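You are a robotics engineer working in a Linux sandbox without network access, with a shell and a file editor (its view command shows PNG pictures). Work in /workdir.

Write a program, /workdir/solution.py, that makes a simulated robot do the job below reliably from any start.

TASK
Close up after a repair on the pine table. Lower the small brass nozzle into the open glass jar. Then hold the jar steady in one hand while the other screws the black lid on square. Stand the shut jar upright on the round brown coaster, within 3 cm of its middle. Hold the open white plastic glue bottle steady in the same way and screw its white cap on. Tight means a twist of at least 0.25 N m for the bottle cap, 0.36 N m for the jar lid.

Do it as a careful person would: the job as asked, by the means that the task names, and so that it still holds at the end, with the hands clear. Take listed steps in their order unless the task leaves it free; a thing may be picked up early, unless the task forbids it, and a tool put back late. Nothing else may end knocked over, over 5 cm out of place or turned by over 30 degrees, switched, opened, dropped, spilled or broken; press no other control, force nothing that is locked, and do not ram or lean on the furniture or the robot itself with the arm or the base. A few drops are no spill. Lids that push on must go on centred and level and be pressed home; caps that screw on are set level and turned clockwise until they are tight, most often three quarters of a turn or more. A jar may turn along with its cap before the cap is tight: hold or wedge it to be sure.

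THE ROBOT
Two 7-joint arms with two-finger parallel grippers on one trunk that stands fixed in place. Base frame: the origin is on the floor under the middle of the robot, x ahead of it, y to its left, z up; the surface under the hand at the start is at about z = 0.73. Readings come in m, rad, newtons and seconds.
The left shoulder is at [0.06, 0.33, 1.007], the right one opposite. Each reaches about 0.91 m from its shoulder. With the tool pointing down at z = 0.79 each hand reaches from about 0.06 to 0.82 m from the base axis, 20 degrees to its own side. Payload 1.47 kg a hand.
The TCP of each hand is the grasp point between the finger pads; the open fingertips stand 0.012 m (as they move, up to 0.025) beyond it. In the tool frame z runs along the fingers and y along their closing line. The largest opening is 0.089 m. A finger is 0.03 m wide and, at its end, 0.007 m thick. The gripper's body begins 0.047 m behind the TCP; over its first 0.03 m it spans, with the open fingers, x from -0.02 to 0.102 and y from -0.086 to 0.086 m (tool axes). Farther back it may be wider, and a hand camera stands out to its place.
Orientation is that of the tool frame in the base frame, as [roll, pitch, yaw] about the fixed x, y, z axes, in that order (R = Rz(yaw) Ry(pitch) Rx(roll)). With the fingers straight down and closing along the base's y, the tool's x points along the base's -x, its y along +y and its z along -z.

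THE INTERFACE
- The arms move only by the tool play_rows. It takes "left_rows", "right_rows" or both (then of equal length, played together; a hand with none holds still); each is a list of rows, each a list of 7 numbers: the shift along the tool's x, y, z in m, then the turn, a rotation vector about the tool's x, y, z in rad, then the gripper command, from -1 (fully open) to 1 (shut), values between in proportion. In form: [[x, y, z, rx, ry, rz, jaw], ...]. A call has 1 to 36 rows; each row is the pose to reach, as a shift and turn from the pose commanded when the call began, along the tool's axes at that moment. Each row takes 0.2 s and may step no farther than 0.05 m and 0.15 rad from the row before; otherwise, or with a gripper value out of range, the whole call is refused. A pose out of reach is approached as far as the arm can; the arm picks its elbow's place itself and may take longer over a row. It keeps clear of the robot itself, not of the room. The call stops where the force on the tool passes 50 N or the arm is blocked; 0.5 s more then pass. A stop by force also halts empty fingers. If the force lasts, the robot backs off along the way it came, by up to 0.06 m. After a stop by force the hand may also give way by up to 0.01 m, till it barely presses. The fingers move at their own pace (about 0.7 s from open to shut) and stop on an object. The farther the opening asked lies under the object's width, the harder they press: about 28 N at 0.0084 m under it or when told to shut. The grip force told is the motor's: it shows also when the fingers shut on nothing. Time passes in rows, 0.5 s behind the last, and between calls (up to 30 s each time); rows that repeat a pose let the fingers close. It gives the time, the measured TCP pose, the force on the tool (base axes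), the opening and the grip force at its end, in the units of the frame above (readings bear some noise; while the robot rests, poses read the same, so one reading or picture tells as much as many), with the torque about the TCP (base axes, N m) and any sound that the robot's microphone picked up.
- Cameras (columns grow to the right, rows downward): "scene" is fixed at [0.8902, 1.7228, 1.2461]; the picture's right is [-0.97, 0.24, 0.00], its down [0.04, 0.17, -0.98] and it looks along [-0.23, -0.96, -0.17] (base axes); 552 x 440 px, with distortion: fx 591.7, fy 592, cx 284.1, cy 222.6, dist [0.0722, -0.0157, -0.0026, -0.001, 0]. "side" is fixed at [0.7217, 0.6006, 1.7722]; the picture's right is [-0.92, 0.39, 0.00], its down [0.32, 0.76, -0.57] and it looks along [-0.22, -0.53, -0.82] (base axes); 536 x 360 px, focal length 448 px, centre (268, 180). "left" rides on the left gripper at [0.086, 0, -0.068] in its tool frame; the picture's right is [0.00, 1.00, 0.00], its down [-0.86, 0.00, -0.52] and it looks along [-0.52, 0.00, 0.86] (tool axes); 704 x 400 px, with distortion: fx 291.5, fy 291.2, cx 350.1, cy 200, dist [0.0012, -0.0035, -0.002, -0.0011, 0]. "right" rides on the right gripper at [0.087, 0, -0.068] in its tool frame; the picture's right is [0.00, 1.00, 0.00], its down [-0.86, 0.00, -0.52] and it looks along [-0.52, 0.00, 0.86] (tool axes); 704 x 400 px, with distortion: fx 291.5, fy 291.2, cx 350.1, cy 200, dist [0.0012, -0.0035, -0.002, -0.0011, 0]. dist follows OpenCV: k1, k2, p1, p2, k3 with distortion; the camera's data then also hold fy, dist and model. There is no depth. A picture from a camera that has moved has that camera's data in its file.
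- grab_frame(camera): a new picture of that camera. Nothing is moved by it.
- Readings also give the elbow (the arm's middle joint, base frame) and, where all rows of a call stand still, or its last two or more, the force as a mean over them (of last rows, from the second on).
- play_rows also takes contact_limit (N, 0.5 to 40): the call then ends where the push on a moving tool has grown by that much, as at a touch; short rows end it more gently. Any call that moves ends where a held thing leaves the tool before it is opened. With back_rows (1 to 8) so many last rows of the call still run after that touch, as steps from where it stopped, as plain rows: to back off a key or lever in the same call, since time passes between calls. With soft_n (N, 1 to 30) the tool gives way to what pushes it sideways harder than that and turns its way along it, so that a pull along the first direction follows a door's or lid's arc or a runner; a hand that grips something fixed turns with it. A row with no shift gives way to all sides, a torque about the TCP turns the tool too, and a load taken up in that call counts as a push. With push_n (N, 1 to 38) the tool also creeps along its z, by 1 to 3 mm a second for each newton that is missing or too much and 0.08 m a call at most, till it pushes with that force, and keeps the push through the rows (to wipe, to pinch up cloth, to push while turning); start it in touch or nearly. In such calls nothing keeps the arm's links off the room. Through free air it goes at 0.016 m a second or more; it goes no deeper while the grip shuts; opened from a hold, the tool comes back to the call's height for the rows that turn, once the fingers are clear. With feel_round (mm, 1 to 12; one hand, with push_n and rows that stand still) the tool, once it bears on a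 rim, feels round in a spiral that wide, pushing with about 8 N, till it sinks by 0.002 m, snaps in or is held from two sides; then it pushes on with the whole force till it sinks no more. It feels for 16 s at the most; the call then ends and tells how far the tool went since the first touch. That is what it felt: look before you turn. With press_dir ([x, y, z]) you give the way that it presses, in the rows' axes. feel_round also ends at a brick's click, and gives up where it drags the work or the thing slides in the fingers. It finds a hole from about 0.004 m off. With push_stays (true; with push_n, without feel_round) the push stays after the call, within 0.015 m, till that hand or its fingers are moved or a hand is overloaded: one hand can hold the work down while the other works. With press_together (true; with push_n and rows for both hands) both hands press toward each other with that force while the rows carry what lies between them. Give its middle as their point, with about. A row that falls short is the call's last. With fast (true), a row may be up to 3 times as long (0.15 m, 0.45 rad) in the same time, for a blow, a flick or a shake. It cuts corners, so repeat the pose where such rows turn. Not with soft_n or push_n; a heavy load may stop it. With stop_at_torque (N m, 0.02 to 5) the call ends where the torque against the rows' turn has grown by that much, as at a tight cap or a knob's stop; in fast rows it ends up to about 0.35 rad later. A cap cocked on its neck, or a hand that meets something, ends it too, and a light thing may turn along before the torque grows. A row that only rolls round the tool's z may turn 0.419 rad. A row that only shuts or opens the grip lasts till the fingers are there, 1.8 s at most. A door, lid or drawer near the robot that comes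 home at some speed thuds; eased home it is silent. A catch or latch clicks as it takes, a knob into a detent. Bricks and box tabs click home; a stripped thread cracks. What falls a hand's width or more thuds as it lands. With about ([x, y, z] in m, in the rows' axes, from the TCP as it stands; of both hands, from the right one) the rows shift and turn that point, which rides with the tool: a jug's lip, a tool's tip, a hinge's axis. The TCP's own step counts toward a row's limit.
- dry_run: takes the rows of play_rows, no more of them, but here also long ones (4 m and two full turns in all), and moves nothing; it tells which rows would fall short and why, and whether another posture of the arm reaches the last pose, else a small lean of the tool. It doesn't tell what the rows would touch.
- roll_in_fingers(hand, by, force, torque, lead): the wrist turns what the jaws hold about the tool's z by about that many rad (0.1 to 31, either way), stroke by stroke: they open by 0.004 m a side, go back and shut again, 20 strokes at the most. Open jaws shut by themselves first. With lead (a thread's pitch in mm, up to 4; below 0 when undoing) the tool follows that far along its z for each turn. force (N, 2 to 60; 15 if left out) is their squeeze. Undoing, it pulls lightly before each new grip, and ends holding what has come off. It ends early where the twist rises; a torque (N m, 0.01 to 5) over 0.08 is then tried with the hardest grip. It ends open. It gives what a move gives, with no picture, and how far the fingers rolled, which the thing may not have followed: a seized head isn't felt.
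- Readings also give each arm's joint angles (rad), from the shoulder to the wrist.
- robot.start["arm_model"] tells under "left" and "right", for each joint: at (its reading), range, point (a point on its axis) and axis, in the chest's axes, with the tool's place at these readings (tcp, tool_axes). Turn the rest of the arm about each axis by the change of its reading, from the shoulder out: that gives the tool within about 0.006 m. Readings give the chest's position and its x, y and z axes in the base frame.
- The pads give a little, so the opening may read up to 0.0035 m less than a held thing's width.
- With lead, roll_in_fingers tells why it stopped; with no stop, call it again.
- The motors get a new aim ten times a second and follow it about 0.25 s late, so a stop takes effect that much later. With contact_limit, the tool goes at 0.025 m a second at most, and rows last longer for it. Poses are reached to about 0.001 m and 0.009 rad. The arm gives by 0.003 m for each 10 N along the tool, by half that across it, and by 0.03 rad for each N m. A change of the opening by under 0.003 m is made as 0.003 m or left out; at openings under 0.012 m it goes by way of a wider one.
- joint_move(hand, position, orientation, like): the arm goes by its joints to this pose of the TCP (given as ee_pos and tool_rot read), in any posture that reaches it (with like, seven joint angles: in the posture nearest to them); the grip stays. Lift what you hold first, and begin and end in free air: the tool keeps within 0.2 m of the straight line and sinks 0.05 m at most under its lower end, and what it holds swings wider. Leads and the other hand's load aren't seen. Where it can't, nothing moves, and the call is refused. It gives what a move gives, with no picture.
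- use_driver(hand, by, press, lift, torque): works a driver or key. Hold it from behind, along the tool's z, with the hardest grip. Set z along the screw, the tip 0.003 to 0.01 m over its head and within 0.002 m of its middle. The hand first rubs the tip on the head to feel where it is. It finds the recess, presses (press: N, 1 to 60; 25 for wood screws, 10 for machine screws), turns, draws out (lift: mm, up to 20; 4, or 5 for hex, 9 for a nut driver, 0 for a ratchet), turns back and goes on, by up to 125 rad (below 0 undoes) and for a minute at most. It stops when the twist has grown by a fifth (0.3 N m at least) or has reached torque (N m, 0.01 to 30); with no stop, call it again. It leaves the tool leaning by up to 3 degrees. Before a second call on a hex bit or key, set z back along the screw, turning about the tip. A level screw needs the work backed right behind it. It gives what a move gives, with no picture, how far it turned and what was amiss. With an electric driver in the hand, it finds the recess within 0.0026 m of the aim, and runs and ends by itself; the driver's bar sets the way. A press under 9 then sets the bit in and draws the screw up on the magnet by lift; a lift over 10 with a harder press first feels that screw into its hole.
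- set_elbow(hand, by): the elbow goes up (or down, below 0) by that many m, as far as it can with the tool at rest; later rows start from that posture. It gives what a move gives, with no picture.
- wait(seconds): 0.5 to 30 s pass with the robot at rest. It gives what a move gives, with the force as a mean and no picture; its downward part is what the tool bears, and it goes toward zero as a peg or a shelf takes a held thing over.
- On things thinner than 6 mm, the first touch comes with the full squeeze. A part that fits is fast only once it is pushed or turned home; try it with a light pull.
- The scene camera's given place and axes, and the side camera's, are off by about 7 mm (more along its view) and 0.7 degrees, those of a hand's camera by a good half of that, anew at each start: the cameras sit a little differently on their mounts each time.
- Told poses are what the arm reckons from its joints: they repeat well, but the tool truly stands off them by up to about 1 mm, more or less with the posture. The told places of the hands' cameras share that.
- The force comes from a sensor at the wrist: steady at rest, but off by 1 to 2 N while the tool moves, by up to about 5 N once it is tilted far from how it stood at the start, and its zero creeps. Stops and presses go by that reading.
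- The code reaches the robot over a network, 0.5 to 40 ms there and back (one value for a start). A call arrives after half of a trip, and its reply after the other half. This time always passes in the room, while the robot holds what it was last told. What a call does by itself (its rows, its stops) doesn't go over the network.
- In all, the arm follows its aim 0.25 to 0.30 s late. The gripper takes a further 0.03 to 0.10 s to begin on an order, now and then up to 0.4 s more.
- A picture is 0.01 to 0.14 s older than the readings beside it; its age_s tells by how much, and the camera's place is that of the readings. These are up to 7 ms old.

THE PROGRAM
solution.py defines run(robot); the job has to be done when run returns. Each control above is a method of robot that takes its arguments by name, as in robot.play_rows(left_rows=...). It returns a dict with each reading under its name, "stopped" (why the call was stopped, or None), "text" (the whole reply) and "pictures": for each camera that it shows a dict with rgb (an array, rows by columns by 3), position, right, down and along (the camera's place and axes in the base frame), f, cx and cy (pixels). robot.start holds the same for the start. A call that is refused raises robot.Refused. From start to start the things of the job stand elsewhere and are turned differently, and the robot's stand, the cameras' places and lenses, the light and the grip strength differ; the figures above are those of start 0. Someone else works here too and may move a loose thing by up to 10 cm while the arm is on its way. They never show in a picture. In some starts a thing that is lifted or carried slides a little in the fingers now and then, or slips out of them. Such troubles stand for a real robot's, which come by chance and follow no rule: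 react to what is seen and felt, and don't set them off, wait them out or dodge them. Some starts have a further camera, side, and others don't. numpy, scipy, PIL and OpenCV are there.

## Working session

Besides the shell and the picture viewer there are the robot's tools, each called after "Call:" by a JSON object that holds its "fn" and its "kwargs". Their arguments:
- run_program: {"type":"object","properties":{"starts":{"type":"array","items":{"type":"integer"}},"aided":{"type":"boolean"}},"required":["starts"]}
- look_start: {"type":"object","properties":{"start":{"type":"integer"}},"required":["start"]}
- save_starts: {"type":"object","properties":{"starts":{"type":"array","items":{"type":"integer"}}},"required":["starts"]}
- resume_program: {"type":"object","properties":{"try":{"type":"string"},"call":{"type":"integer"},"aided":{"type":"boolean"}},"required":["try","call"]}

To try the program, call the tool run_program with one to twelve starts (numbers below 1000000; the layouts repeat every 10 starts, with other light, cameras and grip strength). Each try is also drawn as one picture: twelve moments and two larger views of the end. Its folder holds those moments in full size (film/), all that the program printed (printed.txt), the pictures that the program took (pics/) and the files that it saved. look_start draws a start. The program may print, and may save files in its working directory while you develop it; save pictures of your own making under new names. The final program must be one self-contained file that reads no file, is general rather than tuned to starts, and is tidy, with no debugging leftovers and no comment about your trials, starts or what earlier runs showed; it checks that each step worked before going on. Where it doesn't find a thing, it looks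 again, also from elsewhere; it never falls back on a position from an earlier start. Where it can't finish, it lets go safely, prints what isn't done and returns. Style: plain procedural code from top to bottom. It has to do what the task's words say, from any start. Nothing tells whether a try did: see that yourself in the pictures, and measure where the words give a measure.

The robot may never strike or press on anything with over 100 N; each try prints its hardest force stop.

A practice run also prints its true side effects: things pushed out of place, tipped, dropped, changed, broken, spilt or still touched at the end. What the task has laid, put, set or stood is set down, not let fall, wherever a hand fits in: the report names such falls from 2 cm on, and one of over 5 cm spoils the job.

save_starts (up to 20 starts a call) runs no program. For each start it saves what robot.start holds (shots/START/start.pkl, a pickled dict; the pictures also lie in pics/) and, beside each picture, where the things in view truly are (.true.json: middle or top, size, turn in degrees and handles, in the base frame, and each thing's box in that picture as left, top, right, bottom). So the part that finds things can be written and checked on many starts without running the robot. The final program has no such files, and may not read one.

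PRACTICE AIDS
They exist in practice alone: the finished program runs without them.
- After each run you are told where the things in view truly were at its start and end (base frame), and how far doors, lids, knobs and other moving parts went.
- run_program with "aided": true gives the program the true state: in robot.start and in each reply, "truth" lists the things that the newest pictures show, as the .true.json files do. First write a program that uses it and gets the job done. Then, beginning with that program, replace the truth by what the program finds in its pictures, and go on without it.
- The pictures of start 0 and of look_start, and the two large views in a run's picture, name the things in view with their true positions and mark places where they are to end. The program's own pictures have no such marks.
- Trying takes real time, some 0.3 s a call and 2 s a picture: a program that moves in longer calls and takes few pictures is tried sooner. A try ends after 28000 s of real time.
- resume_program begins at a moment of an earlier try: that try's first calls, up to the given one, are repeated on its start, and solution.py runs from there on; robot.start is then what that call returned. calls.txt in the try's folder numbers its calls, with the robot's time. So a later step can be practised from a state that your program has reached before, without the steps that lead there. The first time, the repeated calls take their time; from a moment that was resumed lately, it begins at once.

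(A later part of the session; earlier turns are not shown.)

```bash
cd /workdir && cat src/4_move.py src/5_see.py
```

```text
# ---------------------------------------------------------------- moving

def note(cell, reply):
    cell.now.update(reply)
    return reply


def pose_of(cell, hand):
    return np.array(cell.now[hand + "_ee_pos"]), Rotation.from_euler("xyz", cell.now[hand + "_tool_rot"]).as_matrix()


def check_load(cell, hand):
    name = cell.held[hand]
    if name and (cell.now[hand + "_opening"] < WIDTHS[name] / 2 or "left the tool" in (cell.now["stopped"] or "")):
        cell.held[hand], cell.loads[hand] = None, NO_LOAD
        raise Setback(f"the {name} slipped out of the {hand} hand")


def play(cell, hand, steps, **options):
    """Plays rows (shift and turn in the tool's axes) with the grip as it is."""
    jaw = float(np.clip(1 - 2 * cell.grips[hand] / FULL_OPENING, -1, 1))
    rows = [[*map(float, step), jaw] for step in steps]
    reply = note(cell, cell.robot.play_rows(**{hand + "_rows": rows}, **options))
    check_load(cell, hand)
    return reply


def set_grip(cell, hand, opening):
    """Asks for an opening, waits for the fingers and returns the opening that they have."""
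    cell.grips[hand] = opening
    for _ in range(3):
        reply = play(cell, hand, np.zeros((3, 6)))
        over = reply[hand + "_opening"] - opening
        if not reply["stopped"] and (abs(over) < 0.002 or (over > 0 and reply[hand + "_gripper_force"] > 15)):
            break
    return reply[hand + "_opening"]


def slide(cell, hand, place, frame=None, step=0.025, **options):
    """Moves the tool straight to a pose; returns why it was stopped, or None."""
    here, tool = pose_of(cell, hand)
    twist = np.zeros(3) if frame is None else Rotation.from_matrix(tool.T @ frame).as_rotvec()
    change = np.concatenate([tool.T @ (place - here), twist])
    count = min(36, math.ceil(max(np.linalg.norm(change[:3]) / step, np.linalg.norm(twist) / 0.12, 1)))
    return play(cell, hand, np.arange(1, count + 1)[:, None] / count * change, **options)["stopped"]


def slide_to(cell, hand, place, frame=None, **options):
    """A straight move that has to arrive."""
    stopped = slide(cell, hand, place, frame, **options)
    short = math.dist(pose_of(cell, hand)[0], place)
    if stopped or short > 0.004:
        raise Setback(f"the {hand} hand stayed {short:.3f} m short of its aim ({stopped or 'no stop was told'})")


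def settle(cell, hand, place, frame):
    """Takes out what is left of the pose's error."""
    for _ in range(3):
        here, tool = pose_of(cell, hand)
        if math.dist(here, place) < 0.0004 and Rotation.from_matrix(tool.T @ frame).magnitude() < 0.005:
            return
        slide_to(cell, hand, place, frame)


def touch_down(cell, hand, place, frame, beyond=0.0):
    """Goes down to a place, or so far beyond, unless the tool touches first; returns how far above the place it ends."""
    above = pose_of(cell, hand)[0][2] - place[2]
    for _ in range(4):
        before = above
        stopped = above > 0.015 and slide(cell, hand, place + 0.01 * UP, frame, step=0.005, contact_limit=5)
        stopped = stopped or slide(cell, hand, place - beyond * UP, frame, step=0.002, contact_limit=4)
        above = pose_of(cell, hand)[0][2] - place[2]
        if not stopped or above < 0.002 or before - above < 0.0015:
            break
    return above


def lift_clear(cell, hand):
    """Takes a low hand straight up, or up and toward its shoulder where that leaves more room."""
    arm, (here, tool) = cell.arms[hand], pose_of(cell, hand)
    if here[2] < TABLE + 0.135 or clearance(cell, hand, joints_of(cell, hand))[0] < 0:
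        inward = (arm.points[0] - here) * (1, 1, 0) / np.linalg.norm((arm.points[0] - here)[:2])
        goals = on_table(here, max(0.19, here[2] - TABLE + 0.03)) + np.array([0, 0.02, -0.02, 0.05])[:, None] * inward
        track, good = follow(arm, np.tile(joints_of(cell, hand), (4, 1)), goals, np.tile(tool, (4, 1, 1)))
        gaps = clearance(cell, hand, track.reshape(-1, 7)).reshape(4, -1)
        slide(cell, hand, goals[np.argmax(np.minimum(gaps, 0.003).mean(1) + good[:, -1] - 1e-4 * np.arange(4))],
              contact_limit=15)


def pass_through(cell, hand, route):
    """Goes through the postures; False where the robot refuses one or takes another in its place."""
    for count, joints in enumerate(route, 1):
        (tcp,), (tool,), _ = forward(cell.arms[hand], joints)
        try:
            reply = note(cell, cell.robot.joint_move(hand=hand, position=tcp.tolist(), like=joints.tolist(),
                                                     orientation=Rotation.from_matrix(tool).as_euler("xyz").tolist()))
        except cell.robot.Refused:
            return False
        check_load(cell, hand)
        if reply["stopped"]:
            raise Setback(f"the {hand} arm was stopped on its way ({reply['stopped']})")
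        if np.abs(joints_of(cell, hand) - joints).max() > 0.25:
            planned, taken = robot_balls(cell, hand, np.array([joints, joints_of(cell, hand)]))[0]
            if count < len(route) or np.abs(planned - taken).max() > 0.04:
                return False
    return True


def travel(cell, options, detour=True):
    """Goes to the outer end of the best option that has a route, if need be by way of parking; returns that option."""
    if not options:
        raise Setback("no clear posture was found")
    hand = options[0].hand
    for option in options[:3] if cell.held[hand] else []:
        route = carry_route(cell, hand, joints_of(cell, hand), option.joints[-1], cell.loads[hand],
                            cell.now[hand + "_opening"], 12)
        if route and pass_through(cell, hand, route):
            return option
    lift_clear(cell, hand)
    for rounds, count in ((0, 1), (40, 4), (250, 3)):
        for option in options[:count]:
            route = free_route(cell, hand, option.joints[-1], rounds)
            if route and pass_through(cell, hand, route):
                return option
    if not detour:
        raise Setback(f"no clear way was found for the {hand} arm")
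    park(cell, hand)
    return travel(cell, options, detour=False)


def park(cell, hand):
    """Takes the hand out of the other's way, up on its own side."""
    side = 1 if hand == "left" else -1
    if cell.parked[hand] is not None and np.abs(cell.parked[hand] - joints_of(cell, hand)).max() < 0.02:
        return
    poses = [(on_table((x, side * y), 0.31), tool_frame(heading), 8 * (0.45 - y) + 5 * (x - 0.3))
             for x in (0.3, 0.38) for y in (0.45, 0.38, 0.31, 0.24) for heading in HEADINGS[::3]]
    travel(cell, postures(cell, hand, poses, like=at_ease(cell, hand), tries=300), detour=False)
    cell.parked[hand] = joints_of(cell, hand)


# ---------------------------------------------------------------- finding things in pictures

RED, PALE, WOOD, NAVY, BRASS = range(5)
ALL_ROUND, FAR_SIDE, NEAR_SIDE, BELOW = (-2, 2), (0.2, 2), (-2, -0.2), (-2, 0.3)
DOUBT = 0.3  # a score counts this share of unseen edges against a find


def rings(*profile):
    """Points on upright circles, each given as (radius, height)."""
    return np.array([turn_z(heading) @ (radius, 0, height) for radius, height in profile for heading in HEADINGS])


def corners(half):
    return np.array([(x, y, z) for x in (-1, 1) for y in (-1, 1) for z in (-1, 1)]) * half


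def laid_down(points):
    """Points of the standing nozzle as they are when it lies with its tip along x."""
    return Rotation.from_rotvec([0, 1.76, 0]).apply(points - 0.021 * UP) + 0.009 * UP


def edge(points, colour, contrast, count=32, side=ALL_ROUND, line=False):
    """The outline of a convex part, with this much more of a colour inside than outside.

    The side picks a stretch of it by how far it faces away from the camera; a line differs from both its sides.
    """
    return SimpleNamespace(points=points, colour=colour, contrast=contrast, count=count, side=side, line=line)


STEM, HEXAGON = rings((0.0078, 0.015), (0.0078, 0.032), (0.003, 0.042)), rings((0.0105, 0), (0.0105, 0.012))
BOTTLE_BODY = rings((0.026, 0.003), (0.026, 0.108), (0.018, 0.120))
COASTER_SLAB = corners((0.048, 0.048, 0.004)) + 0.004 * UP
TABLE_HALF, LAPTOP_HALF = np.array([0.365, 0.45, 0]), np.array([0.128, 0.183, 0.008])
EDGES = {
    "jar": [edge(rings((0.0262, 0.082)), RED, -0.3, 36, line=True)],
    "shut jar": [edge(rings((0.028, 0.087), (0.028, 0.102)), RED, -0.6)],
    "lid": [edge(rings((0.0274, 0), (0.0274, 0.014)), RED, -0.8), edge(rings((0.027, 0.015)), WOOD, -0.25, 20)],
    "bottle": [edge(rings((0.015, 0.138)), PALE, -0.8, 32, NEAR_SIDE), edge(rings((0.015, 0.121)), RED, -0.4, 24, FAR_SIDE),
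               edge(rings((0.016, 0.138)), WOOD, -0.15, 24, FAR_SIDE), edge(BOTTLE_BODY, WOOD, -0.15, 28, BELOW)],
    "shut bottle": [edge(rings((0.0185, 0.142)), WOOD, -0.15, 24, FAR_SIDE), edge(BOTTLE_BODY, WOOD, -0.15, 32, BELOW)],
    "cap": [edge(rings((0.0185, 0), (0.0185, 0.017)), PALE, 0.8)],
    "nozzle": [edge(STEM, NAVY, 0.2, 20), edge(HEXAGON, BRASS, 0.05, 8)],
    "lying nozzle": [edge(laid_down(STEM), NAVY, 0.2, 20), edge(laid_down(HEXAGON), BRASS, 0.05, 8)],
    "coaster": [edge(COASTER_SLAB, WOOD, -0.25), edge(COASTER_SLAB, RED, -0.2, 12)],
    "table": [edge(corners(TABLE_HALF), WOOD, 0.3, 160)],
    "laptop": [edge(corners(LAPTOP_HALF) + 0.008 * UP, WOOD, -0.4, 80)],
}
# The turns that are tried first for things that are not round.
TURNS = {"lying nozzle": HEADINGS[::2], "coaster": HEADINGS[:6], "table": np.arange(-5, 6) * 0.04, "laptop": np.arange(-5, 6) * 0.08}


def pixels(view, points):
    """Columns, rows and depths of points in a view."""
    x, y, depth = np.moveaxis((points - view.place) @ view.axes.T, -1, 0)
    scale = 1 / np.maximum(depth, 0.005)
    return view.focal[0] * x * scale + view.middle[0], view.focal[1] * y * scale + view.middle[1], depth


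def robot_parts(cell, camera):
    """The parts of the robot that a camera may see, each as balls (centres, radii)."""
    found = []
    for hand in HANDS:
        (centres,), radii, parts = robot_balls(cell, hand, joints_of(cell, hand))
        here, tool = pose_of(cell, hand)
        groups = parts + 10 * ((parts == FINGER) & ((centres - here) @ tool[:, 1] > 0))
        found += [(centres[groups == group], radii[groups == group])
                  for group in set(groups) - ({5, 6, GRIPPER} if hand == camera else set())]
    return found


def make_view(cell, camera, picture):
    """A picture free of distortion, as colour planes, with its camera's pose and with where the robot was."""
    focal, middle = (picture["f"], picture.get("fy", picture["f"])), (picture["cx"], picture["cy"])
    lens = np.array([[focal[0], 0, middle[0]], [0, focal[1], middle[1]], [0, 0, 1]])
    rgb = cv2.undistort(picture["rgb"].astype(np.float32) + 6, lens, np.array(picture.get("dist", np.zeros(5)), float))
    red, green, blue = np.moveaxis(np.log(np.where(rgb < 5.5, np.nan, rgb)), -1, 0)
    planes = [red, blue - np.maximum(red - blue, 0), red - blue, np.maximum(blue - red - 0.25, 0),
              np.maximum(np.minimum(green - red + 0.22, green - blue - 0.15), 0)]
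    told = np.array(picture["position"]), np.array([picture[axis] for axis in ("right", "down", "along")])
    view = SimpleNamespace(camera=camera, planes=planes, focal=focal, middle=middle, told=told, robot=robot_parts(cell, camera))
    aim(view, cell.eyes[camera].error if camera in HANDS else np.zeros(6))
    return view


def aim(view, error):
    """Sets a view's place and axes from the told ones and from how the camera sits on its mount."""
    place, axes = view.told
    view.place, view.axes = place + error[:3] @ axes, Rotation.from_rotvec(error[3:]).as_matrix() @ axes


def take_view(cell, camera):
    return make_view(cell, camera, cell.robot.grab_frame(camera=camera)["pictures"][camera])


def level_of(kind):
    """The height of the edge by which a thing is best known."""
    return EDGES[kind][0].points[:, 2].mean()


def uncluttered(view, kind, clutter=()):
    """The view with blanks for the clutter's convex parts, and for the robot where it may hide this kind of thing."""
    level, hidden = TABLE + level_of(kind), np.zeros_like(view.planes[0])
    balls = [(centres[:, None] + (radii[:, None, None] + 0.003) * rings((1, 0)) @ view.axes)[centres[:, 2] + radii > level]
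             for centres, radii in view.robot]
    for points in balls + list(clutter):
        columns, rows, depths = pixels(view, points.reshape(-1, 3))
        if (depths > 0.01).sum() > 2:
            flat = np.stack([columns, rows], 1)[depths > 0.01]
            cv2.fillConvexPoly(hidden, cv2.convexHull(flat.round().astype(np.int32)), np.nan)
    return SimpleNamespace(**{**vars(view), "planes": [plane + hidden for plane in view.planes]})


def outline(part, turn, sight):
    """Evenly spaced points on a part's outline as seen along a line of sight, and their outward directions."""
    points, across = part.points @ turn_z(turn).T, np.cross(sight + (1e-6, 0, 0), UP)
    flat = np.array([across, np.cross(across, sight)])
    flat /= np.linalg.norm(flat, axis=1, keepdims=True)
    hull = cv2.convexHull((1000 * points @ flat.T).astype(np.float32), returnPoints=False)[:, 0]
    loop = points[np.append(hull, hull[0])]
    runs = np.diff(loop, axis=0) @ flat.T
    lengths = np.linalg.norm(runs, axis=1)
    marks = np.interp((np.arange(part.count) + 0.5) / part.count, np.append(0, np.cumsum(lengths)) / lengths.sum(),
                      np.arange(len(loop)))
    k = marks.astype(int)
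    normals = runs[k, ::-1] * (1, -1) / lengths[k, None]
    keep = (part.side[0] <= normals[:, 1]) & (normals[:, 1] <= part.side[1])
    return (loop[k] + (marks - k)[:, None] * (loop[k + 1] - loop[k]))[keep], normals[keep] @ flat


def agreement(view, kind, turn, feet, gap):
    """For places close together: how well the view shows a thing's edges there, and what share of them is in sight."""
    middle, total, seen, count = feet.mean(0), np.zeros(len(feet)), np.zeros(len(feet)), 0
    for part in EDGES[kind]:
        sight = middle + part.points.mean(0) - view.place
        points, normals = outline(part, turn, sight)
        reach = max(gap, 1.3 * np.linalg.norm(sight) / view.focal[0])
        ways = (-reach - 0.002, reach + 0.002, -0.4 * gap, 0.4 * gap) if part.line else (-reach, reach)
        probes = np.concatenate([points + way * normals for way in ways])
        x, y, depth = (np.add.outer(a, b, dtype=np.float32) for a, b in zip(view.axes @ (feet - view.place).T, view.axes @ probes.T))
        depth = np.maximum(depth, 0.005)
        values = cv2.remap(view.planes[part.colour], x / depth * view.focal[0] + view.middle[0],
                           y / depth * view.focal[1] + view.middle[1], cv2.INTER_LINEAR, borderValue=np.nan)
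        inner, outer, *line = np.split(values / part.contrast, len(ways), axis=1)
        fits = np.tanh(np.maximum(*line) - np.maximum(inner, outer) if line else inner - outer)
        total, seen, count = total + np.nansum(fits, 1), seen + np.isfinite(fits).sum(1), count + len(points)
    return total / count, seen / count


def best_places(views, kind, centre, reach, step, turns, gap, allowed=None):
    """Yields the places on a grid, with their turns, that suit the views best; the views may disagree by a step."""
    ticks = np.arange(-round(reach / step), round(reach / step) + 1) * step
    feet = centre + np.stack(np.meshgrid(ticks, ticks, [0]), -1)[:, :, 0]
    usable = np.ones(feet.shape[:2], bool) if allowed is None else allowed(feet)
    bands = [slice(band[0], band[-1] + 1) for band in np.array_split(np.arange(len(ticks)), math.ceil(reach / 0.05))]
    tiles = [(a, b) for a in bands for b in bands if usable[a, b].any()]
    sums = np.zeros((len(turns), 2, *usable.shape))
    for view in views:
        columns, rows, depths = pixels(view, feet)
        near = (depths > 0) & (np.abs(columns / view.middle[0] - 1) < 1.3) & (np.abs(rows / view.middle[1] - 1) < 1.8)
        for k, turn in enumerate(turns):
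            maps = np.zeros_like(sums[k])
            for a, b in (tile for tile in tiles if near[tile].any() or kind == "table"):
                maps[:, a, b] = np.reshape(agreement(view, kind, turn, feet[a, b].reshape(-1, 3), gap), maps[:, a, b].shape)
            sums[k] += [cv2.dilate(plane, None) for plane in maps] if len(views) > 1 else maps
    scores = np.where(usable, sums[:, 0] / (sums[:, 1] + DOUBT), -1)
    while True:
        k, a, b = np.unravel_index(np.argmax(scores), scores.shape)
        away = np.linalg.norm(feet - feet[a, b], axis=2)
        crest = np.maximum(0, scores[k] - scores[k, a, b] + 0.08) * (away < 7.5 * step)
        yield SimpleNamespace(kind=kind, foot=np.tensordot(crest, feet) / crest.sum(), turn=turns[k],
                              score=scores[k, a, b], share=sums[k, 1, a, b])
        scores[:, away < 0.03] = -1


def sharpen(views, found, step):
    """Narrows down a place that was found on a grid with this step; the score is that of the first narrowing."""
    spread = np.diff(TURNS[found.kind][:2])[0] * np.linspace(-2, 2, 5) if found.kind in TURNS else np.zeros(1)
    fits = [found]
    for shrink in (3, 10):
        fits.append(next(best_places(views, found.kind, fits[-1].foot, 7 * step / shrink, step / shrink,
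                                     fits[-1].turn + spread / shrink, 2 * step / shrink + 0.0007)))
    return SimpleNamespace(**{**vars(fits[1]), "foot": fits[2].foot, "turn": fits[2].turn})


def confirm(views, found, step):
    """A place measured in each view by itself, with the views' findings pooled."""
    fits = [sharpen([view], found, step) for view in views]
    weights = np.array([max(fit.score, 0) ** 3 * fit.share for fit in fits]) + 1e-9
    share = sum(fit.share for fit in fits)
    return SimpleNamespace(kind=found.kind, foot=np.average([fit.foot for fit in fits], 0, weights), share=share,
                           turn=fits[np.argmax(weights)].turn,
                           score=sum(fit.score * (fit.share + DOUBT) for fit in fits) / (share + DOUBT))


def find(cell, views, kinds, centre, reach):
    """The likeliest place of a thing on the table within reach of a centre, as one of these kinds, with its score."""
    middle, axes, half = cell.room.screen
    clutter = [thing.foot + rings(*[(radius + 0.002, height) for radius, top in SHAPES[thing.kind] for height in (0, top)])
               for name, thing in cell.things.items() if name not in (kinds[0].split()[-1], "coaster")]
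    views = [uncluttered(view, kinds[0], clutter + [middle + corners(half) @ axes.T]) for view in views]
    step = {"jar": 0.003, "coaster": 0.007}.get(kinds[0], 0.004)
    hints = best_places(views, kinds[0], centre, reach, step, TURNS.get(kinds[0], [0]), step, lambda feet: footing(cell, feet) > 0)
    hints = [next(hints) for _ in range(3 if reach > 0.03 else 1)]
    hints = [hint for hint in hints if hint.score >= hints[0].score - 0.2]
    hints += [next(best_places(views, kind, hint.foot, 0.028, step, TURNS.get(kind, [0]), step)) for hint in hints for kind in kinds[1:]]
    return max((confirm(views, hint, step) for hint in hints), key=lambda found: found.score)
```

```bash
cd /workdir && cat src/5_talk.py src/6_handle.py
```

```text
# ---------------------------------------------------------------- looking

# Places from the table's middle to look down on, with the hand and the heading that suit them.
SURVEY = [("left", (-0.17, 0.2), 0), ("right", (0.12, -0.27), 180), ("right", (-0.17, -0.2), 0),
          ("left", (0.02, 0.28), 180), ("right", (-0.12, -0.05), 90), ("left", (-0.2, 0.05), -90),
          ("right", (-0.05, -0.3), -90), ("left", (-0.22, 0.3), 90)]


def make_room_model(table, edges, laptop, sides):
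    """All that the arms keep away from, as boxes (middle, axes, half sizes), from where the table and the laptop are."""
    room = SimpleNamespace(table=(table, edges, TABLE_HALF), laptop=(laptop, sides, LAPTOP_HALF + (0.002, 0.002, 0.011)),
                           corner=(table + edges @ (0.34, 0.36, 0), edges, np.array([0.2, 0.25, 0])),
                           screen=(laptop + sides @ (0.157, 0, 0.135), sides @ Rotation.from_rotvec([0, 0.23, 0]).as_matrix(),
                                   np.array([0.008, 0.185, 0.135])))
    wall = (table + edges @ (0, -0.964, 0), edges, np.array([2, 0.5, 2]))
    back = (table + edges @ (0.8, 0, 0), edges, np.array([0.5, 2, 2]))
    lamp = (table + edges @ (0.405, 0.43, 0), edges, np.array([0.2, 0.25, 0.45]))
    platform = (np.array([-0.04, 0, 0.64]), np.eye(3), np.array([0.2, 0.45, 0.1]))
    mast = (np.array([-0.06, 0, 1.2]), np.eye(3), np.array([0.12, 0.09, 0.6]))
    room.boxes = [room.laptop, room.screen, wall, back, lamp, platform, mast]
    return room


def find_room(cell, views):
    views = [uncluttered(view, "table") for view in views]
    table, laptop = (sharpen(views, next(best_places(views, kind, on_table((0.6, 0)), 0.24, 0.012, TURNS[kind], 0.015)), 0.012)
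                     for kind in ("table", "laptop"))
    cell.room = make_room_model(table.foot, turn_z(table.turn), laptop.foot, turn_z(laptop.turn))


def make_eye(cell, hand):
    picture, (here, tool) = cell.now["pictures"][hand], pose_of(cell, hand)
    return SimpleNamespace(place=(picture["position"] - here) @ tool, view=picture["along"] @ tool, error=np.zeros(6))


def take_aim(cell, hand, spot, distance, heading, lean):
    """Takes the hand's camera to this far from a spot, as nearly at the heading and the lean as may be."""
    eye = cell.eyes[hand]
    frames = [(tool_frame(heading + turn, lean + tilt), 2.5 * abs(turn) + 4 * tilt)
              for turn in HEADINGS[::2] - math.pi for tilt in (0, 0.27, 0.54) if lean + tilt < 0.1]
    poses = [(spot - frame @ (eye.place + distance * eye.view), frame, cost) for frame, cost in frames]
    options = postures(cell, hand, poses, like=at_ease(cell, hand), tries=300)
    if (not options or options[0].cost > 4) and cell.grips[OTHER[hand]] > 0:
        park(cell, OTHER[hand])
        options = postures(cell, hand, poses, like=at_ease(cell, hand), tries=300)
    travel(cell, options)


def is_sure(found, margin=0.0):
    return found.share > 0.5 and found.score > (0.4 if "nozzle" in found.kind else 0.5) + margin


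def sort_out(cell, views):
    """Finds the things anew in views of the whole table."""
    cell.things = {}
    for name, kinds in cell.kinds.items():
        found = find(cell, views, kinds, cell.room.table[0], 0.45)
        if is_sure(found):
            cell.things[name] = found
    jar, coaster = cell.things.get("jar"), cell.things.get("coaster")
    if jar and coaster and math.dist(jar.foot, coaster.foot) < 0.055:
        cell.things["jar"] = find(cell, views, [jar.kind], jar.foot + COASTER_TOP * UP, 0.016)


def survey(cell):
    """Looks over the table for all loose things, and from further places where some are missing."""
    views = []
    for hand in HANDS:
        if cell.grips[hand] < FULL_OPENING:
            set_grip(cell, hand, FULL_OPENING)
    for hand, spot, heading in SURVEY:
        middle, axes, _ = cell.room.table
        take_aim(cell, hand, middle + axes[:, :2] @ spot, 0.42, math.radians(heading), -0.54)
        views.append(take_view(cell, hand))
        if len(views) == 3 and not cell.calibrated:
            find_room(cell, cell.first_views + views)
        if len(views) >= 3:
            sort_out(cell, views)
            if all(name in cell.things or name in cell.done for name in cell.kinds):
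                break
    for hand in HANDS:
        if hand not in cell.calibrated and "jar" in cell.things:
            calibrate(cell, hand, [view for view in views if view.camera == hand])


def look_at(cell, hand, name):
    """Measures a thing with the hand's camera and notes others that have moved; returns the view if it shows the thing."""
    view, shown = take_view(cell, hand), False
    for key, thing in cell.things.items():
        found = find(cell, [view], [thing.kind], thing.foot, 0.016)
        if not is_sure(found, 0.05):
            elsewhere = find(cell, [view], [thing.kind], thing.foot, 0.12)
            if elsewhere.score > found.score + 0.1 and is_sure(elsewhere, 0.0 if key == name else 0.1):
                found = elsewhere
        if is_sure(found, -0.15) if key == name else is_sure(found, 0.1) and math.dist(found.foot, thing.foot) > 0.02:
            cell.things[key], shown = found, shown or key == name
    return view if shown else None


def look_around(cell, hand, name):
    """Looks for a thing from higher up and from several sides."""
    for heading in HEADINGS[::8]:
        take_aim(cell, hand, cell.things[name].foot, 0.38, heading, 0.0)
        if look_at(cell, hand, name):
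            return
    raise Setback(f"the {name} is no longer to be seen")


def circle_views(cell, hand, name):
    """Close views of a thing from three sides, begun anew where it moves in between."""
    views, heading = [], math.atan2(*-pose_of(cell, hand)[1][1::-1, 0])
    for _ in range(9):
        thing = cell.things[name]
        take_aim(cell, hand, thing.foot + level_of(thing.kind) * UP, 0.2, heading + 2.1 * len(views), 0.0)
        view = look_at(cell, hand, name)
        if not view:
            look_around(cell, hand, name)
        views = views + [view] if view and math.dist(cell.things[name].foot, thing.foot) < 0.025 else []
        if len(views) == 3:
            return views
    raise Setback(f"the {name} could not be seen from all sides")


def forward_error(view, found):
    """How much farther along its view a camera sits than told, going by how large a thing looks."""
    errors, view, scores = np.linspace(-0.02, 0.02, 21), uncluttered(view, found.kind), []
    for error in errors:
        aim(view, error * np.eye(6)[2])
        scores.append(next(best_places([view], found.kind, found.foot, 0.007, 0.0005, [0], 0.0012)).score)
    return np.average(errors, weights=np.maximum(0, np.array(scores) - max(scores) + 0.1))


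def calibrate(cell, hand, far_views):
    """Finds how the hand's camera sits on its mount, as what makes its views agree on where the things are."""
    views = circle_views(cell, hand, "jar") + far_views
    ahead = np.median([forward_error(view, cell.things["jar"]) for view in views[:3]])
    guess = np.concatenate([ahead * np.eye(6)[2]] + [thing.foot[:2] for thing in cell.things.values()])
    doubts = np.repeat([0.0025, 0.005, 0.05], [3, 3, len(guess) - 6])
    sightings = []
    for count, view in enumerate(views):
        aim(view, guess[:6])
        for k, (name, thing) in enumerate(cell.things.items()):
            found = find(cell, [view], [thing.kind], thing.foot, 0.02)
            point = found.foot + level_of(found.kind) * UP
            if is_sure(found, 0.05) and found.share > 0.85 and name != "coaster":
                spread = 0.0015 if name == "jar" and count < 3 else 0.005
                sightings.append((view, k, point[2], np.array(pixels(view, point)[:2]), spread * view.focal[0]))

    def misfits(unknowns):
        places = unknowns[6:].reshape(-1, 2)
        for view in views:
            aim(view, unknowns[:6])
        return np.concatenate([(unknowns - guess) / doubts] + [
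            (pixels(view, np.append(places[k], level))[:2] - seen) / spread for view, k, level, seen, spread in sightings])

    fit = least_squares(misfits, guess, loss="soft_l1", x_scale=0.001)
    cell.eyes[hand].error = fit.x[:6]
    for thing, place in zip(cell.things.values(), fit.x[6:].reshape(-1, 2)):
        thing.foot = np.append(place, thing.foot[2])
    cell.calibrated.append(hand)


# ---------------------------------------------------------------- taking and placing

FROM_ABOVE = [(0, 0.05), (0.11, 0.09)]
FROM_BESIDE = [(0, 0.04), (0.04, 0.05)]
SIDE_LEAN = math.radians(-85)


def wide(name):
    """The opening with which the fingers go round a thing."""
    return float(np.clip(WIDTHS[name] + 0.022, 0.044, FULL_OPENING))


def pinch(name, foot, frame, height=None):
    """Where the TCP goes to take a small thing; a leaning finger takes it with its lower corner."""
    slope = frame[2, 0]
    tip = foot + ((height or PINCH_HEIGHTS[name]) + 0.004 * abs(slope)) * UP + 0.012 * np.clip(4 * slope, -1, 1) * frame[:, 0]
    return tip - fingertip(WIDTHS[name]) * frame[:, 2]


def clasp(foot, height, frame):
    """Where the TCP goes to take a vessel from the side."""
    return foot + height * UP - 0.008 * frame[:, 2]


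def load_of(thing, place, frame):
    """A thing as balls in the frame of the tool that takes it from this pose."""
    balls, bottom = [], 0.0
    for radius, top in SHAPES[thing.kind]:
        size = min(radius, (top - bottom) / 2, 0.012)
        for height in np.linspace(bottom + size, top - size, math.ceil((top - bottom) / 0.022)):
            for heading in HEADINGS[::3]:
                centre = thing.foot + turn_z(heading) @ (radius - size, 0, height)
                balls.append([*(centre - place) @ frame, size, LOAD])
        bottom = top
    return np.array(balls)


def hands_for(place):
    return HANDS if place[1] > 0.08 else HANDS[::-1]


def free_spots(cell, near, busy=NO_PARTNER):
    """A few places on the bare table with room for a hand, as (foot, cost); busy is an arm to stay away from."""
    x, y = np.meshgrid(np.arange(0.28, 0.62, 0.02), np.arange(-0.44, 0.45, 0.02))
    spots = np.stack([x.ravel(), y.ravel(), np.full(x.size, TABLE)], 1)
    room = np.minimum(footing(cell, spots) + 0.06, ball_gaps(spots + 0.1 * UP, 0, busy[0][0], busy[1]))
    for middle, axes, half in cell.room.boxes:
        room = np.minimum(room, outside(np.abs((spots + 0.1 * UP - middle) @ axes) - half))
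    for thing in cell.things.values():
        room = np.minimum(room, np.linalg.norm(spots - thing.foot, axis=1) - SHAPES[thing.kind][0][0])
    costs = 5 * np.linalg.norm((spots - near)[:, :2], axis=1) + 60 * np.maximum(0, 0.13 - room)
    chosen = []
    for k in np.argsort(costs):
        if len(chosen) < 4 and all(math.dist(spots[k], foot) > 0.05 for foot, _ in chosen):
            chosen.append((spots[k], costs[k]))
    return chosen


def come_down(cell, name, option):
    """Goes in along the approach and looks at each stop; False where things are not where the plan had them."""
    planned = {key: thing.foot for key, thing in cell.things.items()}
    stops = option.stops
    for k in (2,) if cell.held[option.hand] in ("lid", "cap") else (2, 1):
        if k == 1 and touch_down(cell, option.hand, option.stops[k], option.frame) > 0.004:
            raise Setback(f"the {option.hand} hand met something on its way down to the {name}")
        shown = look_at(cell, option.hand, name)
        if not shown or any(math.dist(cell.things[key].foot, foot) > 0.007 for key, foot in planned.items()):
            slide(cell, option.hand, option.stops[-1], option.frame)
            if not shown:
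                look_around(cell, option.hand, name)
            return False
        option.stops = stops + cell.things[name].foot - planned[name]
    return True


def reach(cell, name, planner, *arguments):
    """Brings a hand to the last stop before a thing, planning anew while that is found elsewhere.

    Returns the option that was taken, or None where the planner has none.
    """
    for _ in range(5):
        options = planner(cell, name, *arguments)
        if not options:
            return None
        option = travel(cell, options)
        if not cell.held[option.hand]:
            set_grip(cell, option.hand, wide(name))
        if come_down(cell, name, option):
            slide_to(cell, option.hand, option.stops[1], option.frame, contact_limit=8)
            settle(cell, option.hand, option.stops[1], option.frame)
            return option
    raise Setback(f"the {name} was found somewhere else at every look")


def grasp(cell, name, option):
    if touch_down(cell, option.hand, option.stops[0], option.frame) > 0.003:
        raise Setback(f"the {option.hand} hand met something on its way round the {name}")
    settle(cell, option.hand, option.stops[0], option.frame)
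    squeeze(cell, option.hand, name)


def squeeze(cell, hand, name):
    width = set_grip(cell, hand, 0.0)
    if not -0.0045 < width - WIDTHS[name] < (0.012 if name == "nozzle" else 0.004):
        raise Setback(f"the {hand} hand shut to {width:.3f} m, which is not the {name}'s width")


def take(cell, name, option):
    grasp(cell, name, option)
    cell.held[option.hand] = name
    cell.loads[option.hand] = load_of(cell.things.pop(name), option.stops[0], option.frame)
    slide_to(cell, option.hand, option.stops[1], option.frame)


def let_go(cell, hand, opening):
    cell.held[hand], cell.loads[hand] = None, NO_LOAD
    return set_grip(cell, hand, opening)


def back_out(cell, option):
    for stop in option.stops[1:]:
        slide_to(cell, option.hand, stop, option.frame)


def carry_options(cell, hand, name, grips, goals, onto):
    """A way to take a thing and stand it at one of the goals (foot, cost), as an option with its route and its put.

    The grips (place, frame) differ only by a turn about the upright.
    """
    thing, rest = cell.things[name], without(cell, name)
    approach = FROM_BESIDE if name in VESSELS else FROM_ABOVE
    picks = postures(cell, hand, [(*grip, 0) for grip in grips], approach, tries=50 * len(grips) + 100,
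                     opening=wide(name), target=name)
    if not picks:
        return []
    place, frame = grips[0]
    load = load_of(thing, place, frame)
    poses = [(foot + turn_z(heading) @ (place - thing.foot), turn_z(heading) @ frame, cost)
             for foot, cost in goals for heading in HEADINGS]
    puts = postures(rest, hand, poses, [approach[0], (0, 0.07)], picks[0].joints[0], tries=2000,
                    opening=WIDTHS[name] + 0.012, load=load, target=onto or name)
    pairs = [(pick.cost + put.cost + 2 * swing(pick.joints[1], put.joints[1]), pick, put) for pick in picks for put in puts]
    for _, pick, put in sorted(pairs, key=lambda pair: pair[0])[:12]:
        pick.route = carry_route(rest, hand, pick.joints[1], put.joints[1], load, WIDTHS[name], 10)
        if pick.route:
            pick.put, pick.goal = put, goals[put.index // len(HEADINGS)][0]
            return [pick]
    return []


def shifting_options(cell, name, goals, onto=None):
    """A way to carry a standing thing to one of the goals, with as square a grip as there is room for."""
    foot = cell.things[name].foot
    for hand in hands_for(goals[0][0] if onto else foot):
        park(cell, OTHER[hand])
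        for lean in np.radians((-85, -65, -45) if name in VESSELS else (0, -20, 20, -35, 35, -50)):
            frames = [tool_frame(heading, lean) for heading in HEADINGS]
            grips = [(clasp(foot, VESSELS[name].holds[0], frame) if name in VESSELS else pinch(name, foot, frame), frame)
                     for frame in frames]
            options = carry_options(cell, hand, name, grips, goals, onto)
            if options:
                return options
    return []


def set_down(cell, name, put):
    settle(cell, put.hand, put.stops[1], put.frame)
    if not -0.011 < touch_down(cell, put.hand, put.stops[0], put.frame, 0.013) < 0.02:
        raise Setback(f"the {name} did not touch down where it should")
    let_go(cell, put.hand, cell.now[put.hand + "_opening"] + 0.012)


def shift(cell, name, goals, onto=None):
    """Takes a standing thing and sets it down at one of the goals."""
    thing = cell.things[name]
    pick = reach(cell, name, shifting_options, goals, onto)
    if pick is None:
        raise Setback(f"no way was found to carry the {name}")
    take(cell, name, pick)
    if not pass_through(cell, pick.hand, pick.route):
        raise Setback(f"the {pick.hand} arm could not follow its way with the {name}")
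    set_down(cell, name, pick.put)
    cell.things[name], thing.foot = thing, pick.goal
    back_out(cell, pick.put)


def put_aside(cell, hand):
    """Sets what the hand holds down on the nearest free spot."""
    if clearance(cell, hand, joints_of(cell, hand))[0] < 0:
        lift_clear(cell, hand)
    name, load, (here, tool) = cell.held[hand], cell.loads[hand], pose_of(cell, hand)
    balls = load[:, :3] @ tool.T
    sole = np.append(balls[:, :2].mean(0), (balls[:, 2] - load[:, 3]).min())
    poses = [(foot - turn_z(heading) @ sole, turn_z(heading) @ tool, cost)
             for foot, cost in free_spots(cell, here) for heading in HEADINGS]
    set_down(cell, name, travel(cell, postures(cell, hand, poses, [(0, 0.05)], target=name)))
```

```bash
cd /workdir && cat src/7_task.py src/8_run.py
```

```text
# ---------------------------------------------------------------- the nozzle

NOZZLE_DEPTH = 0.006  # with the nozzle between them, only the fingers' thin ends fit into the jar's mouth


def pick_options(cell, name, hand, like, **scene):
    """Ways to take a small thing from straight above."""
    foot = cell.things[name].foot
    poses = [(pinch(name, foot, tool_frame(heading)), tool_frame(heading), 0) for heading in HEADINGS]
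    return postures(cell, hand, poses, FROM_ABOVE, like, opening=wide(name), target=name, **scene)


def nozzle_grips(nozzle):
    """Sets of grips (place, frame, cost), each with the hand's pose at the jar's mouth as (offset from its middle, frame).

    A standing nozzle is taken by its stem. A lying one is taken by its base, and goes in tip first.
    """
    if nozzle.kind == "nozzle":
        yield ([(pinch("nozzle", nozzle.foot, tool_frame(heading)), tool_frame(heading), 0) for heading in HEADINGS],
               ((fingertip(WIDTHS["nozzle"]) - NOZZLE_DEPTH) * UP, tool_frame(0)))
        return
    base, tipping = nozzle.foot - turn_z(nozzle.turn) @ (0.014, 0, 0), Rotation.from_rotvec([0, 1.05, 0]).as_matrix()
    for turn, lean in np.radians([(180, -45), (0, 35), (180, -60), (180, -25), (0, 15), (180, 0), (0, 0)]):
        frames = [(tool_frame(nozzle.turn + turn + askew, lean), 5 * abs(askew)) for askew in (0, -0.3, 0.3)]
        frame = tipping @ tool_frame(turn, lean)
        offset = tipping @ pinch("nozzle", np.array([-0.012, 0, -0.009]), tool_frame(turn, lean), 0.002)
        fingers = hand_balls(0.024, NO_LOAD)
        offset[2] = 0.002 - (fingers[:, :3] @ frame[2] - fingers[:, 3])[fingers[:, 4] == FINGER].min()
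        yield [(pinch("nozzle", base, grip, 0.002), grip, cost) for grip, cost in frames], (offset, frame)


def mouth_options(cell, name, hand, hang):
    """Ways to hang the nozzle into the jar's mouth."""
    mouth = cell.things[name].foot + VESSELS[name].rim * UP
    poses = [(mouth + turn_z(heading) @ hang[0], turn_z(heading) @ hang[1], 0) for heading in HEADINGS]
    return postures(cell, hand, poses, [(0, 0.048), (0, 0.035)], opening=0.03, target=name)


def nozzle_options(cell, name):
    """Ways to take the nozzle with a hand that then reaches the jar's mouth."""
    for hand in hands_for((cell.things[name].foot + cell.things["jar"].foot) / 2):
        park(cell, OTHER[hand])
        for grips, hang in nozzle_grips(cell.things[name]):
            mouths = mouth_options(without(cell, name), "jar", hand, hang)
            picks = mouths and postures(cell, hand, grips, FROM_ABOVE, mouths[0].joints[-1], opening=wide(name), target=name)
            for pick in picks:
                pick.hang = hang
            if picks:
                return picks
    return []


def lower_nozzle(cell):
    pick = reach(cell, "nozzle", nozzle_options)
    if pick is None and cell.things["nozzle"].kind == "nozzle":
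        shift(cell, "nozzle", free_spots(without(cell, "nozzle"), cell.things["jar"].foot))
        pick = reach(cell, "nozzle", nozzle_options)
    if pick is None:
        raise Setback("no way was found to take the nozzle")
    take(cell, "nozzle", pick)
    mouth = reach(cell, "jar", mouth_options, pick.hand, pick.hang)
    if mouth is None:
        raise Setback("the jar's mouth cannot be reached")
    if touch_down(cell, pick.hand, mouth.stops[0], mouth.frame) > NOZZLE_DEPTH + 0.004:
        raise Setback("the nozzle did not go into the jar's mouth")
    for extra in (0.005, 0.009):
        let_go(cell, pick.hand, cell.now[pick.hand + "_opening"] + extra)
        if set_grip(cell, pick.hand, 0.0) < 0.003:
            break
    else:
        raise Setback("the nozzle did not leave the fingers")
    cell.done.add("nozzle")
    back_out(cell, mouth)


# ---------------------------------------------------------------- screwing

LONGEST_STROKE = 2.1


def turn_options(cell, name, hand, like, **scene):
    """Ways to screw a closure onto a vessel from above, each with the longest clockwise stroke that is clear."""
    arm, vessel = cell.arms[hand], VESSELS[name]
    seat = cell.things[name].foot + vessel.seat * UP
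    poses = [(pinch(vessel.closure, seat, tool_frame(heading)), tool_frame(heading), 0) for heading in HEADINGS]
    scene.update(opening=WIDTHS[vessel.closure] + 0.01, target=name)
    options = postures(cell, hand, poses, [(0, 0.015), (0, 0.06)], like, **scene)[:40]
    if not options:
        return []
    joints, places, frames = (np.array(column) for column in zip(*((o.joints[0], o.stops[0], o.frame) for o in options)))
    track, good = follow(arm, joints, places, turn_z(-LONGEST_STROKE) @ frames)
    flat = track.reshape(-1, 7)
    clear = (clearance(cell, hand, flat, **scene) > WORK_GAP + 0.002) & (strain(arm, flat) < 1.6)
    strokes = LONGEST_STROKE * np.cumprod(good & clear.reshape(good.shape), axis=1).mean(1)
    for option, stroke in zip(options, strokes):
        option.stroke, option.cost = stroke, option.cost + 5 / max(stroke, 0.1)
    return sorted((option for option in options if option.stroke > 0.5), key=lambda option: option.cost)


def hold_options(cell, name):
    """Ways to hold a vessel from the side that leave the other hand room to fetch the closure and to screw it on."""
    vessel, foot = VESSELS[name], cell.things[name].foot
    for hand in HANDS:
        park(cell, hand)
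    frames = [tool_frame(heading, SIDE_LEAN) for heading in HEADINGS]
    poses = [(clasp(foot, height, frame), frame, 0) for height in vessel.holds for frame in frames]
    holds = [hold for hand in HANDS for hold in postures(cell, hand, poses, FROM_BESIDE, tries=1500,
                                                         opening=wide(name), target=name)]
    options = []
    for hold in sorted(holds, key=lambda hold: hold.cost)[:30]:
        other, partner = OTHER[hold.hand], robot_balls(cell, hold.hand, hold.joints[0], WIDTHS[name])
        turns = turn_options(without(cell, vessel.closure), name, other, None, partner=partner)
        if not turns:
            continue
        hold.turn, hold.partner, hold.cost = turns[0], partner, hold.cost + turns[0].cost
        if vessel.closure in cell.things:
            picks = pick_options(cell, vessel.closure, other, hold.turn.joints[-1], partner=partner)
            if not picks:
                continue
            hold.cost += picks[0].cost
        options.append(hold)
        if len(options) == 4:
            break
    best = min(options, key=lambda hold: hold.cost, default=None)
    return sorted((hold for hold in options if hold.hand == best.hand), key=lambda hold: hold.cost)


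def make_room(cell, name):
    """Puts a vessel's closure where it is in neither hand's way, or else stands the vessel somewhere more open."""
    closure = VESSELS[name].closure
    rest = without(cell, closure)
    holds = hold_options(rest, name) if closure in cell.things else []
    if holds:
        side = (0, 0.1 if holds[0].hand == "right" else -0.1, 0)
        shift(cell, closure, free_spots(rest, cell.things[name].foot + side, holds[0].partner))
    else:
        shift(cell, name, free_spots(without(cell, name), np.array([0.42, 0.0, TABLE])))


def set_on(cell, name, turn):
    """Lowers the closure over the neck, feeling for it where it lands on the rim."""
    hand, vessel = turn.hand, VESSELS[name]
    above = touch_down(cell, hand, turn.stops[0], turn.frame, 0.004)
    if above > 0.004:
        play(cell, hand, np.zeros((3, 6)), push_n=6, feel_round=6)
        above = pose_of(cell, hand)[0][2] - turn.stops[0][2]
    if above > 0.006:
        raise Setback(f"the {vessel.closure} stayed {above:.3f} m above its seat")
    turn.stops[:, :2] = pose_of(cell, hand)[0][:2]


def regrip(cell, closure, turn):
    """Opens, goes back to the start of the stroke and grips again; returns the twist read with open fingers."""
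    let_go(cell, turn.hand, WIDTHS[closure] + 0.01)
    here, tool = pose_of(cell, turn.hand)
    angle = Rotation.from_matrix(tool.T @ turn.frame).as_rotvec()
    count = math.ceil(max(np.linalg.norm(angle) / 0.14, 1))
    change = np.concatenate([(turn.stops[0] - here) @ tool, angle])
    if play(cell, turn.hand, np.arange(1, count + 1)[:, None] / count * change)["stopped"]:
        raise Setback(f"the {turn.hand} hand was stopped as it turned back")
    settle(cell, turn.hand, turn.stops[0], turn.frame)
    zero = cell.now[turn.hand + "_ft_torque"][2]
    squeeze(cell, turn.hand, closure)
    return zero


def screw(cell, name, turn):
    """Turns the closure clockwise stroke by stroke, and in small steps once it resists, until it is tight."""
    hand, vessel = turn.hand, VESSELS[name]
    total, done, careful = 0.0, turn.stroke, 0
    while total < 16:
        if done > turn.stroke - 0.08:
            zero, done = regrip(cell, vessel.closure, turn), 0.0
        angle = 0.05 if careful else turn.stroke - done
        rows = [(0, 0, 0, 0, 0, part * angle) for part in np.linspace(0, 1, math.ceil(angle / 0.12) + 1)[1:]]
        reply = play(cell, hand, rows + rows[-1:]) if careful else play(cell, hand, rows, push_n=4, stop_at_torque=0.14)
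        turned = Rotation.from_matrix(turn.frame.T @ pose_of(cell, hand)[1]).as_rotvec()[2] - done
        total, twist = total + turned, reply[hand + "_ft_torque"][2] - zero
        done = done + turned if reply["stopped"] or turned > angle - 0.1 else turn.stroke
        careful = 4 if reply["stopped"] or twist > 0.12 else max(0, careful - 1)
        if twist > vessel.twist:
            return total
    raise Setback(f"the {vessel.closure} did not get tight")


def close_up(cell, name):
    closure = VESSELS[name].closure
    for _ in range(3):
        hold = reach(cell, name, hold_options)
        if hold:
            break
        make_room(cell, name)
    else:
        raise Setback(f"no way was found to hold the {name} and screw")
    grasp(cell, name, hold)
    hand, like = OTHER[hold.hand], hold.turn.joints[-1]
    if closure in cell.things:
        pick = reach(cell, closure, pick_options, hand, like)
        if pick is None:
            raise Setback(f"the {closure} cannot be taken from above")
        take(cell, closure, pick)
    turn = reach(cell, name, turn_options, hand, like)
    if turn is None:
        raise Setback(f"the {name}'s neck cannot be reached")
    if cell.held[hand]:
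        set_on(cell, name, turn)
        cell.things[name].kind, cell.kinds[name] = "shut " + name, ["shut " + name]
        cell.kinds = {key: kinds for key, kinds in cell.kinds.items() if key not in (closure, "nozzle")}
    screw(cell, name, turn)
    cell.done.add(closure)
    let_go(cell, hand, WIDTHS[closure] + 0.01)
    back_out(cell, turn)
    park(cell, hand)
    let_go(cell, hold.hand, wide(name))
    back_out(cell, hold)


# ---------------------------------------------------------------- the coaster

def stand_on_coaster(cell):
    middle = cell.things["coaster"].foot + COASTER_TOP * UP
    goals = [(middle, 0)] + [(middle + turn_z(heading) @ (0.012, 0, 0), 1.5) for heading in HEADINGS[::4]]
    shift(cell, "jar", goals, "coaster")


# ---------------------------------------------------------------- the job

MOST_ROUNDS = 14


def free_hand(cell, hand):
    """Lowers what the hand still holds to where it rests, opens the fingers and lifts the hand."""
    if cell.held[hand]:
        here, tool = pose_of(cell, hand)
        cell.held[hand] = None
        touch_down(cell, hand, on_table(here, 0.02), tool)
    if cell.now[hand + "_gripper_force"] > 10:
        let_go(cell, hand, min(FULL_OPENING, cell.now[hand + "_opening"] + 0.012))
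    lift_clear(cell, hand)


def let_go_safely(cell):
    """Sets down what is carried and frees both hands, the higher one first."""
    for hand in sorted(HANDS, key=lambda hand: -cell.now[hand + "_ee_pos"][2]):
        if cell.held[hand]:
            attempt(put_aside, cell, hand)
        attempt(free_hand, cell, hand)


def open_steps(cell):
    """The steps that are left, each with its words, the things that it needs, its function and its arguments."""
    jar, coaster = cell.things.get("jar"), cell.things.get("coaster")
    placed = jar and coaster and math.dist(jar.foot[:2], coaster.foot[:2]) < 0.022
    loose = set(cell.kinds)
    steps = [("nozzle" in cell.things or "nozzle" not in cell.done,
              "lower the nozzle into the jar", {"nozzle", "jar"}, lower_nozzle),
             ("lid" not in cell.done, "screw the lid on the jar", {"jar", "lid"} & loose, close_up, "jar"),
             (not placed, "stand the jar on the coaster", {"jar", "coaster"}, stand_on_coaster),
             ("cap" not in cell.done, "screw the cap on the bottle", {"bottle", "cap"} & loose, close_up, "bottle")]
    return [step for is_open, *step in steps if is_open]


def attempt(action, cell, *arguments):
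    """Carries out an action; False after a setback."""
    try:
        action(cell, *arguments)
    except (Setback, cell.robot.Refused) as setback:
        print(f"Setback: {setback}.")
        return False
    return True


def next_step(cell):
    """Looks at how things stand, and takes the first step that is left."""
    survey(cell)
    cell.steps = open_steps(cell)
    if cell.steps:
        words, needs, step, *arguments = cell.steps[0]
        if needs - set(cell.things):
            raise Setback("the " + " and the ".join(sorted(needs - set(cell.things))) + " could not be found")
        print(f"Next: {words}.")
        step(cell, *arguments)


def make_cell(robot):
    """All that is known of the robot, the room, the things and the job."""
    cell = SimpleNamespace(robot=robot, now=dict(robot.start), random=np.random.default_rng(1),
                           arms={hand: make_arm(robot.start, hand) for hand in HANDS},
                           grips=dict.fromkeys(HANDS, FULL_OPENING), loads=dict.fromkeys(HANDS, NO_LOAD),
                           held=dict.fromkeys(HANDS), parked=dict.fromkeys(HANDS), calibrated=[], things={}, done=set(),
                           kinds={name: [name] for name in ("lid", "bottle", "jar", "coaster", "cap", "nozzle")})
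    cell.kinds["nozzle"].append("lying nozzle")
    cell.eyes = {hand: make_eye(cell, hand) for hand in HANDS}
    cell.first_views = [make_view(cell, camera, picture) for camera, picture in cell.now["pictures"].items() if camera != "scene"]
    cell.steps = open_steps(cell)
    find_room(cell, cell.first_views)
    return cell


def run(robot):
    cell = make_cell(robot)
    for _ in range(MOST_ROUNDS):
        if not attempt(next_step, cell):
            let_go_safely(cell)
        if not cell.steps:
            break
    for hand in HANDS:
        attempt(park, cell, hand)
    for words, *_ in open_steps(cell):
        print(f"Not done: {words}.")
```

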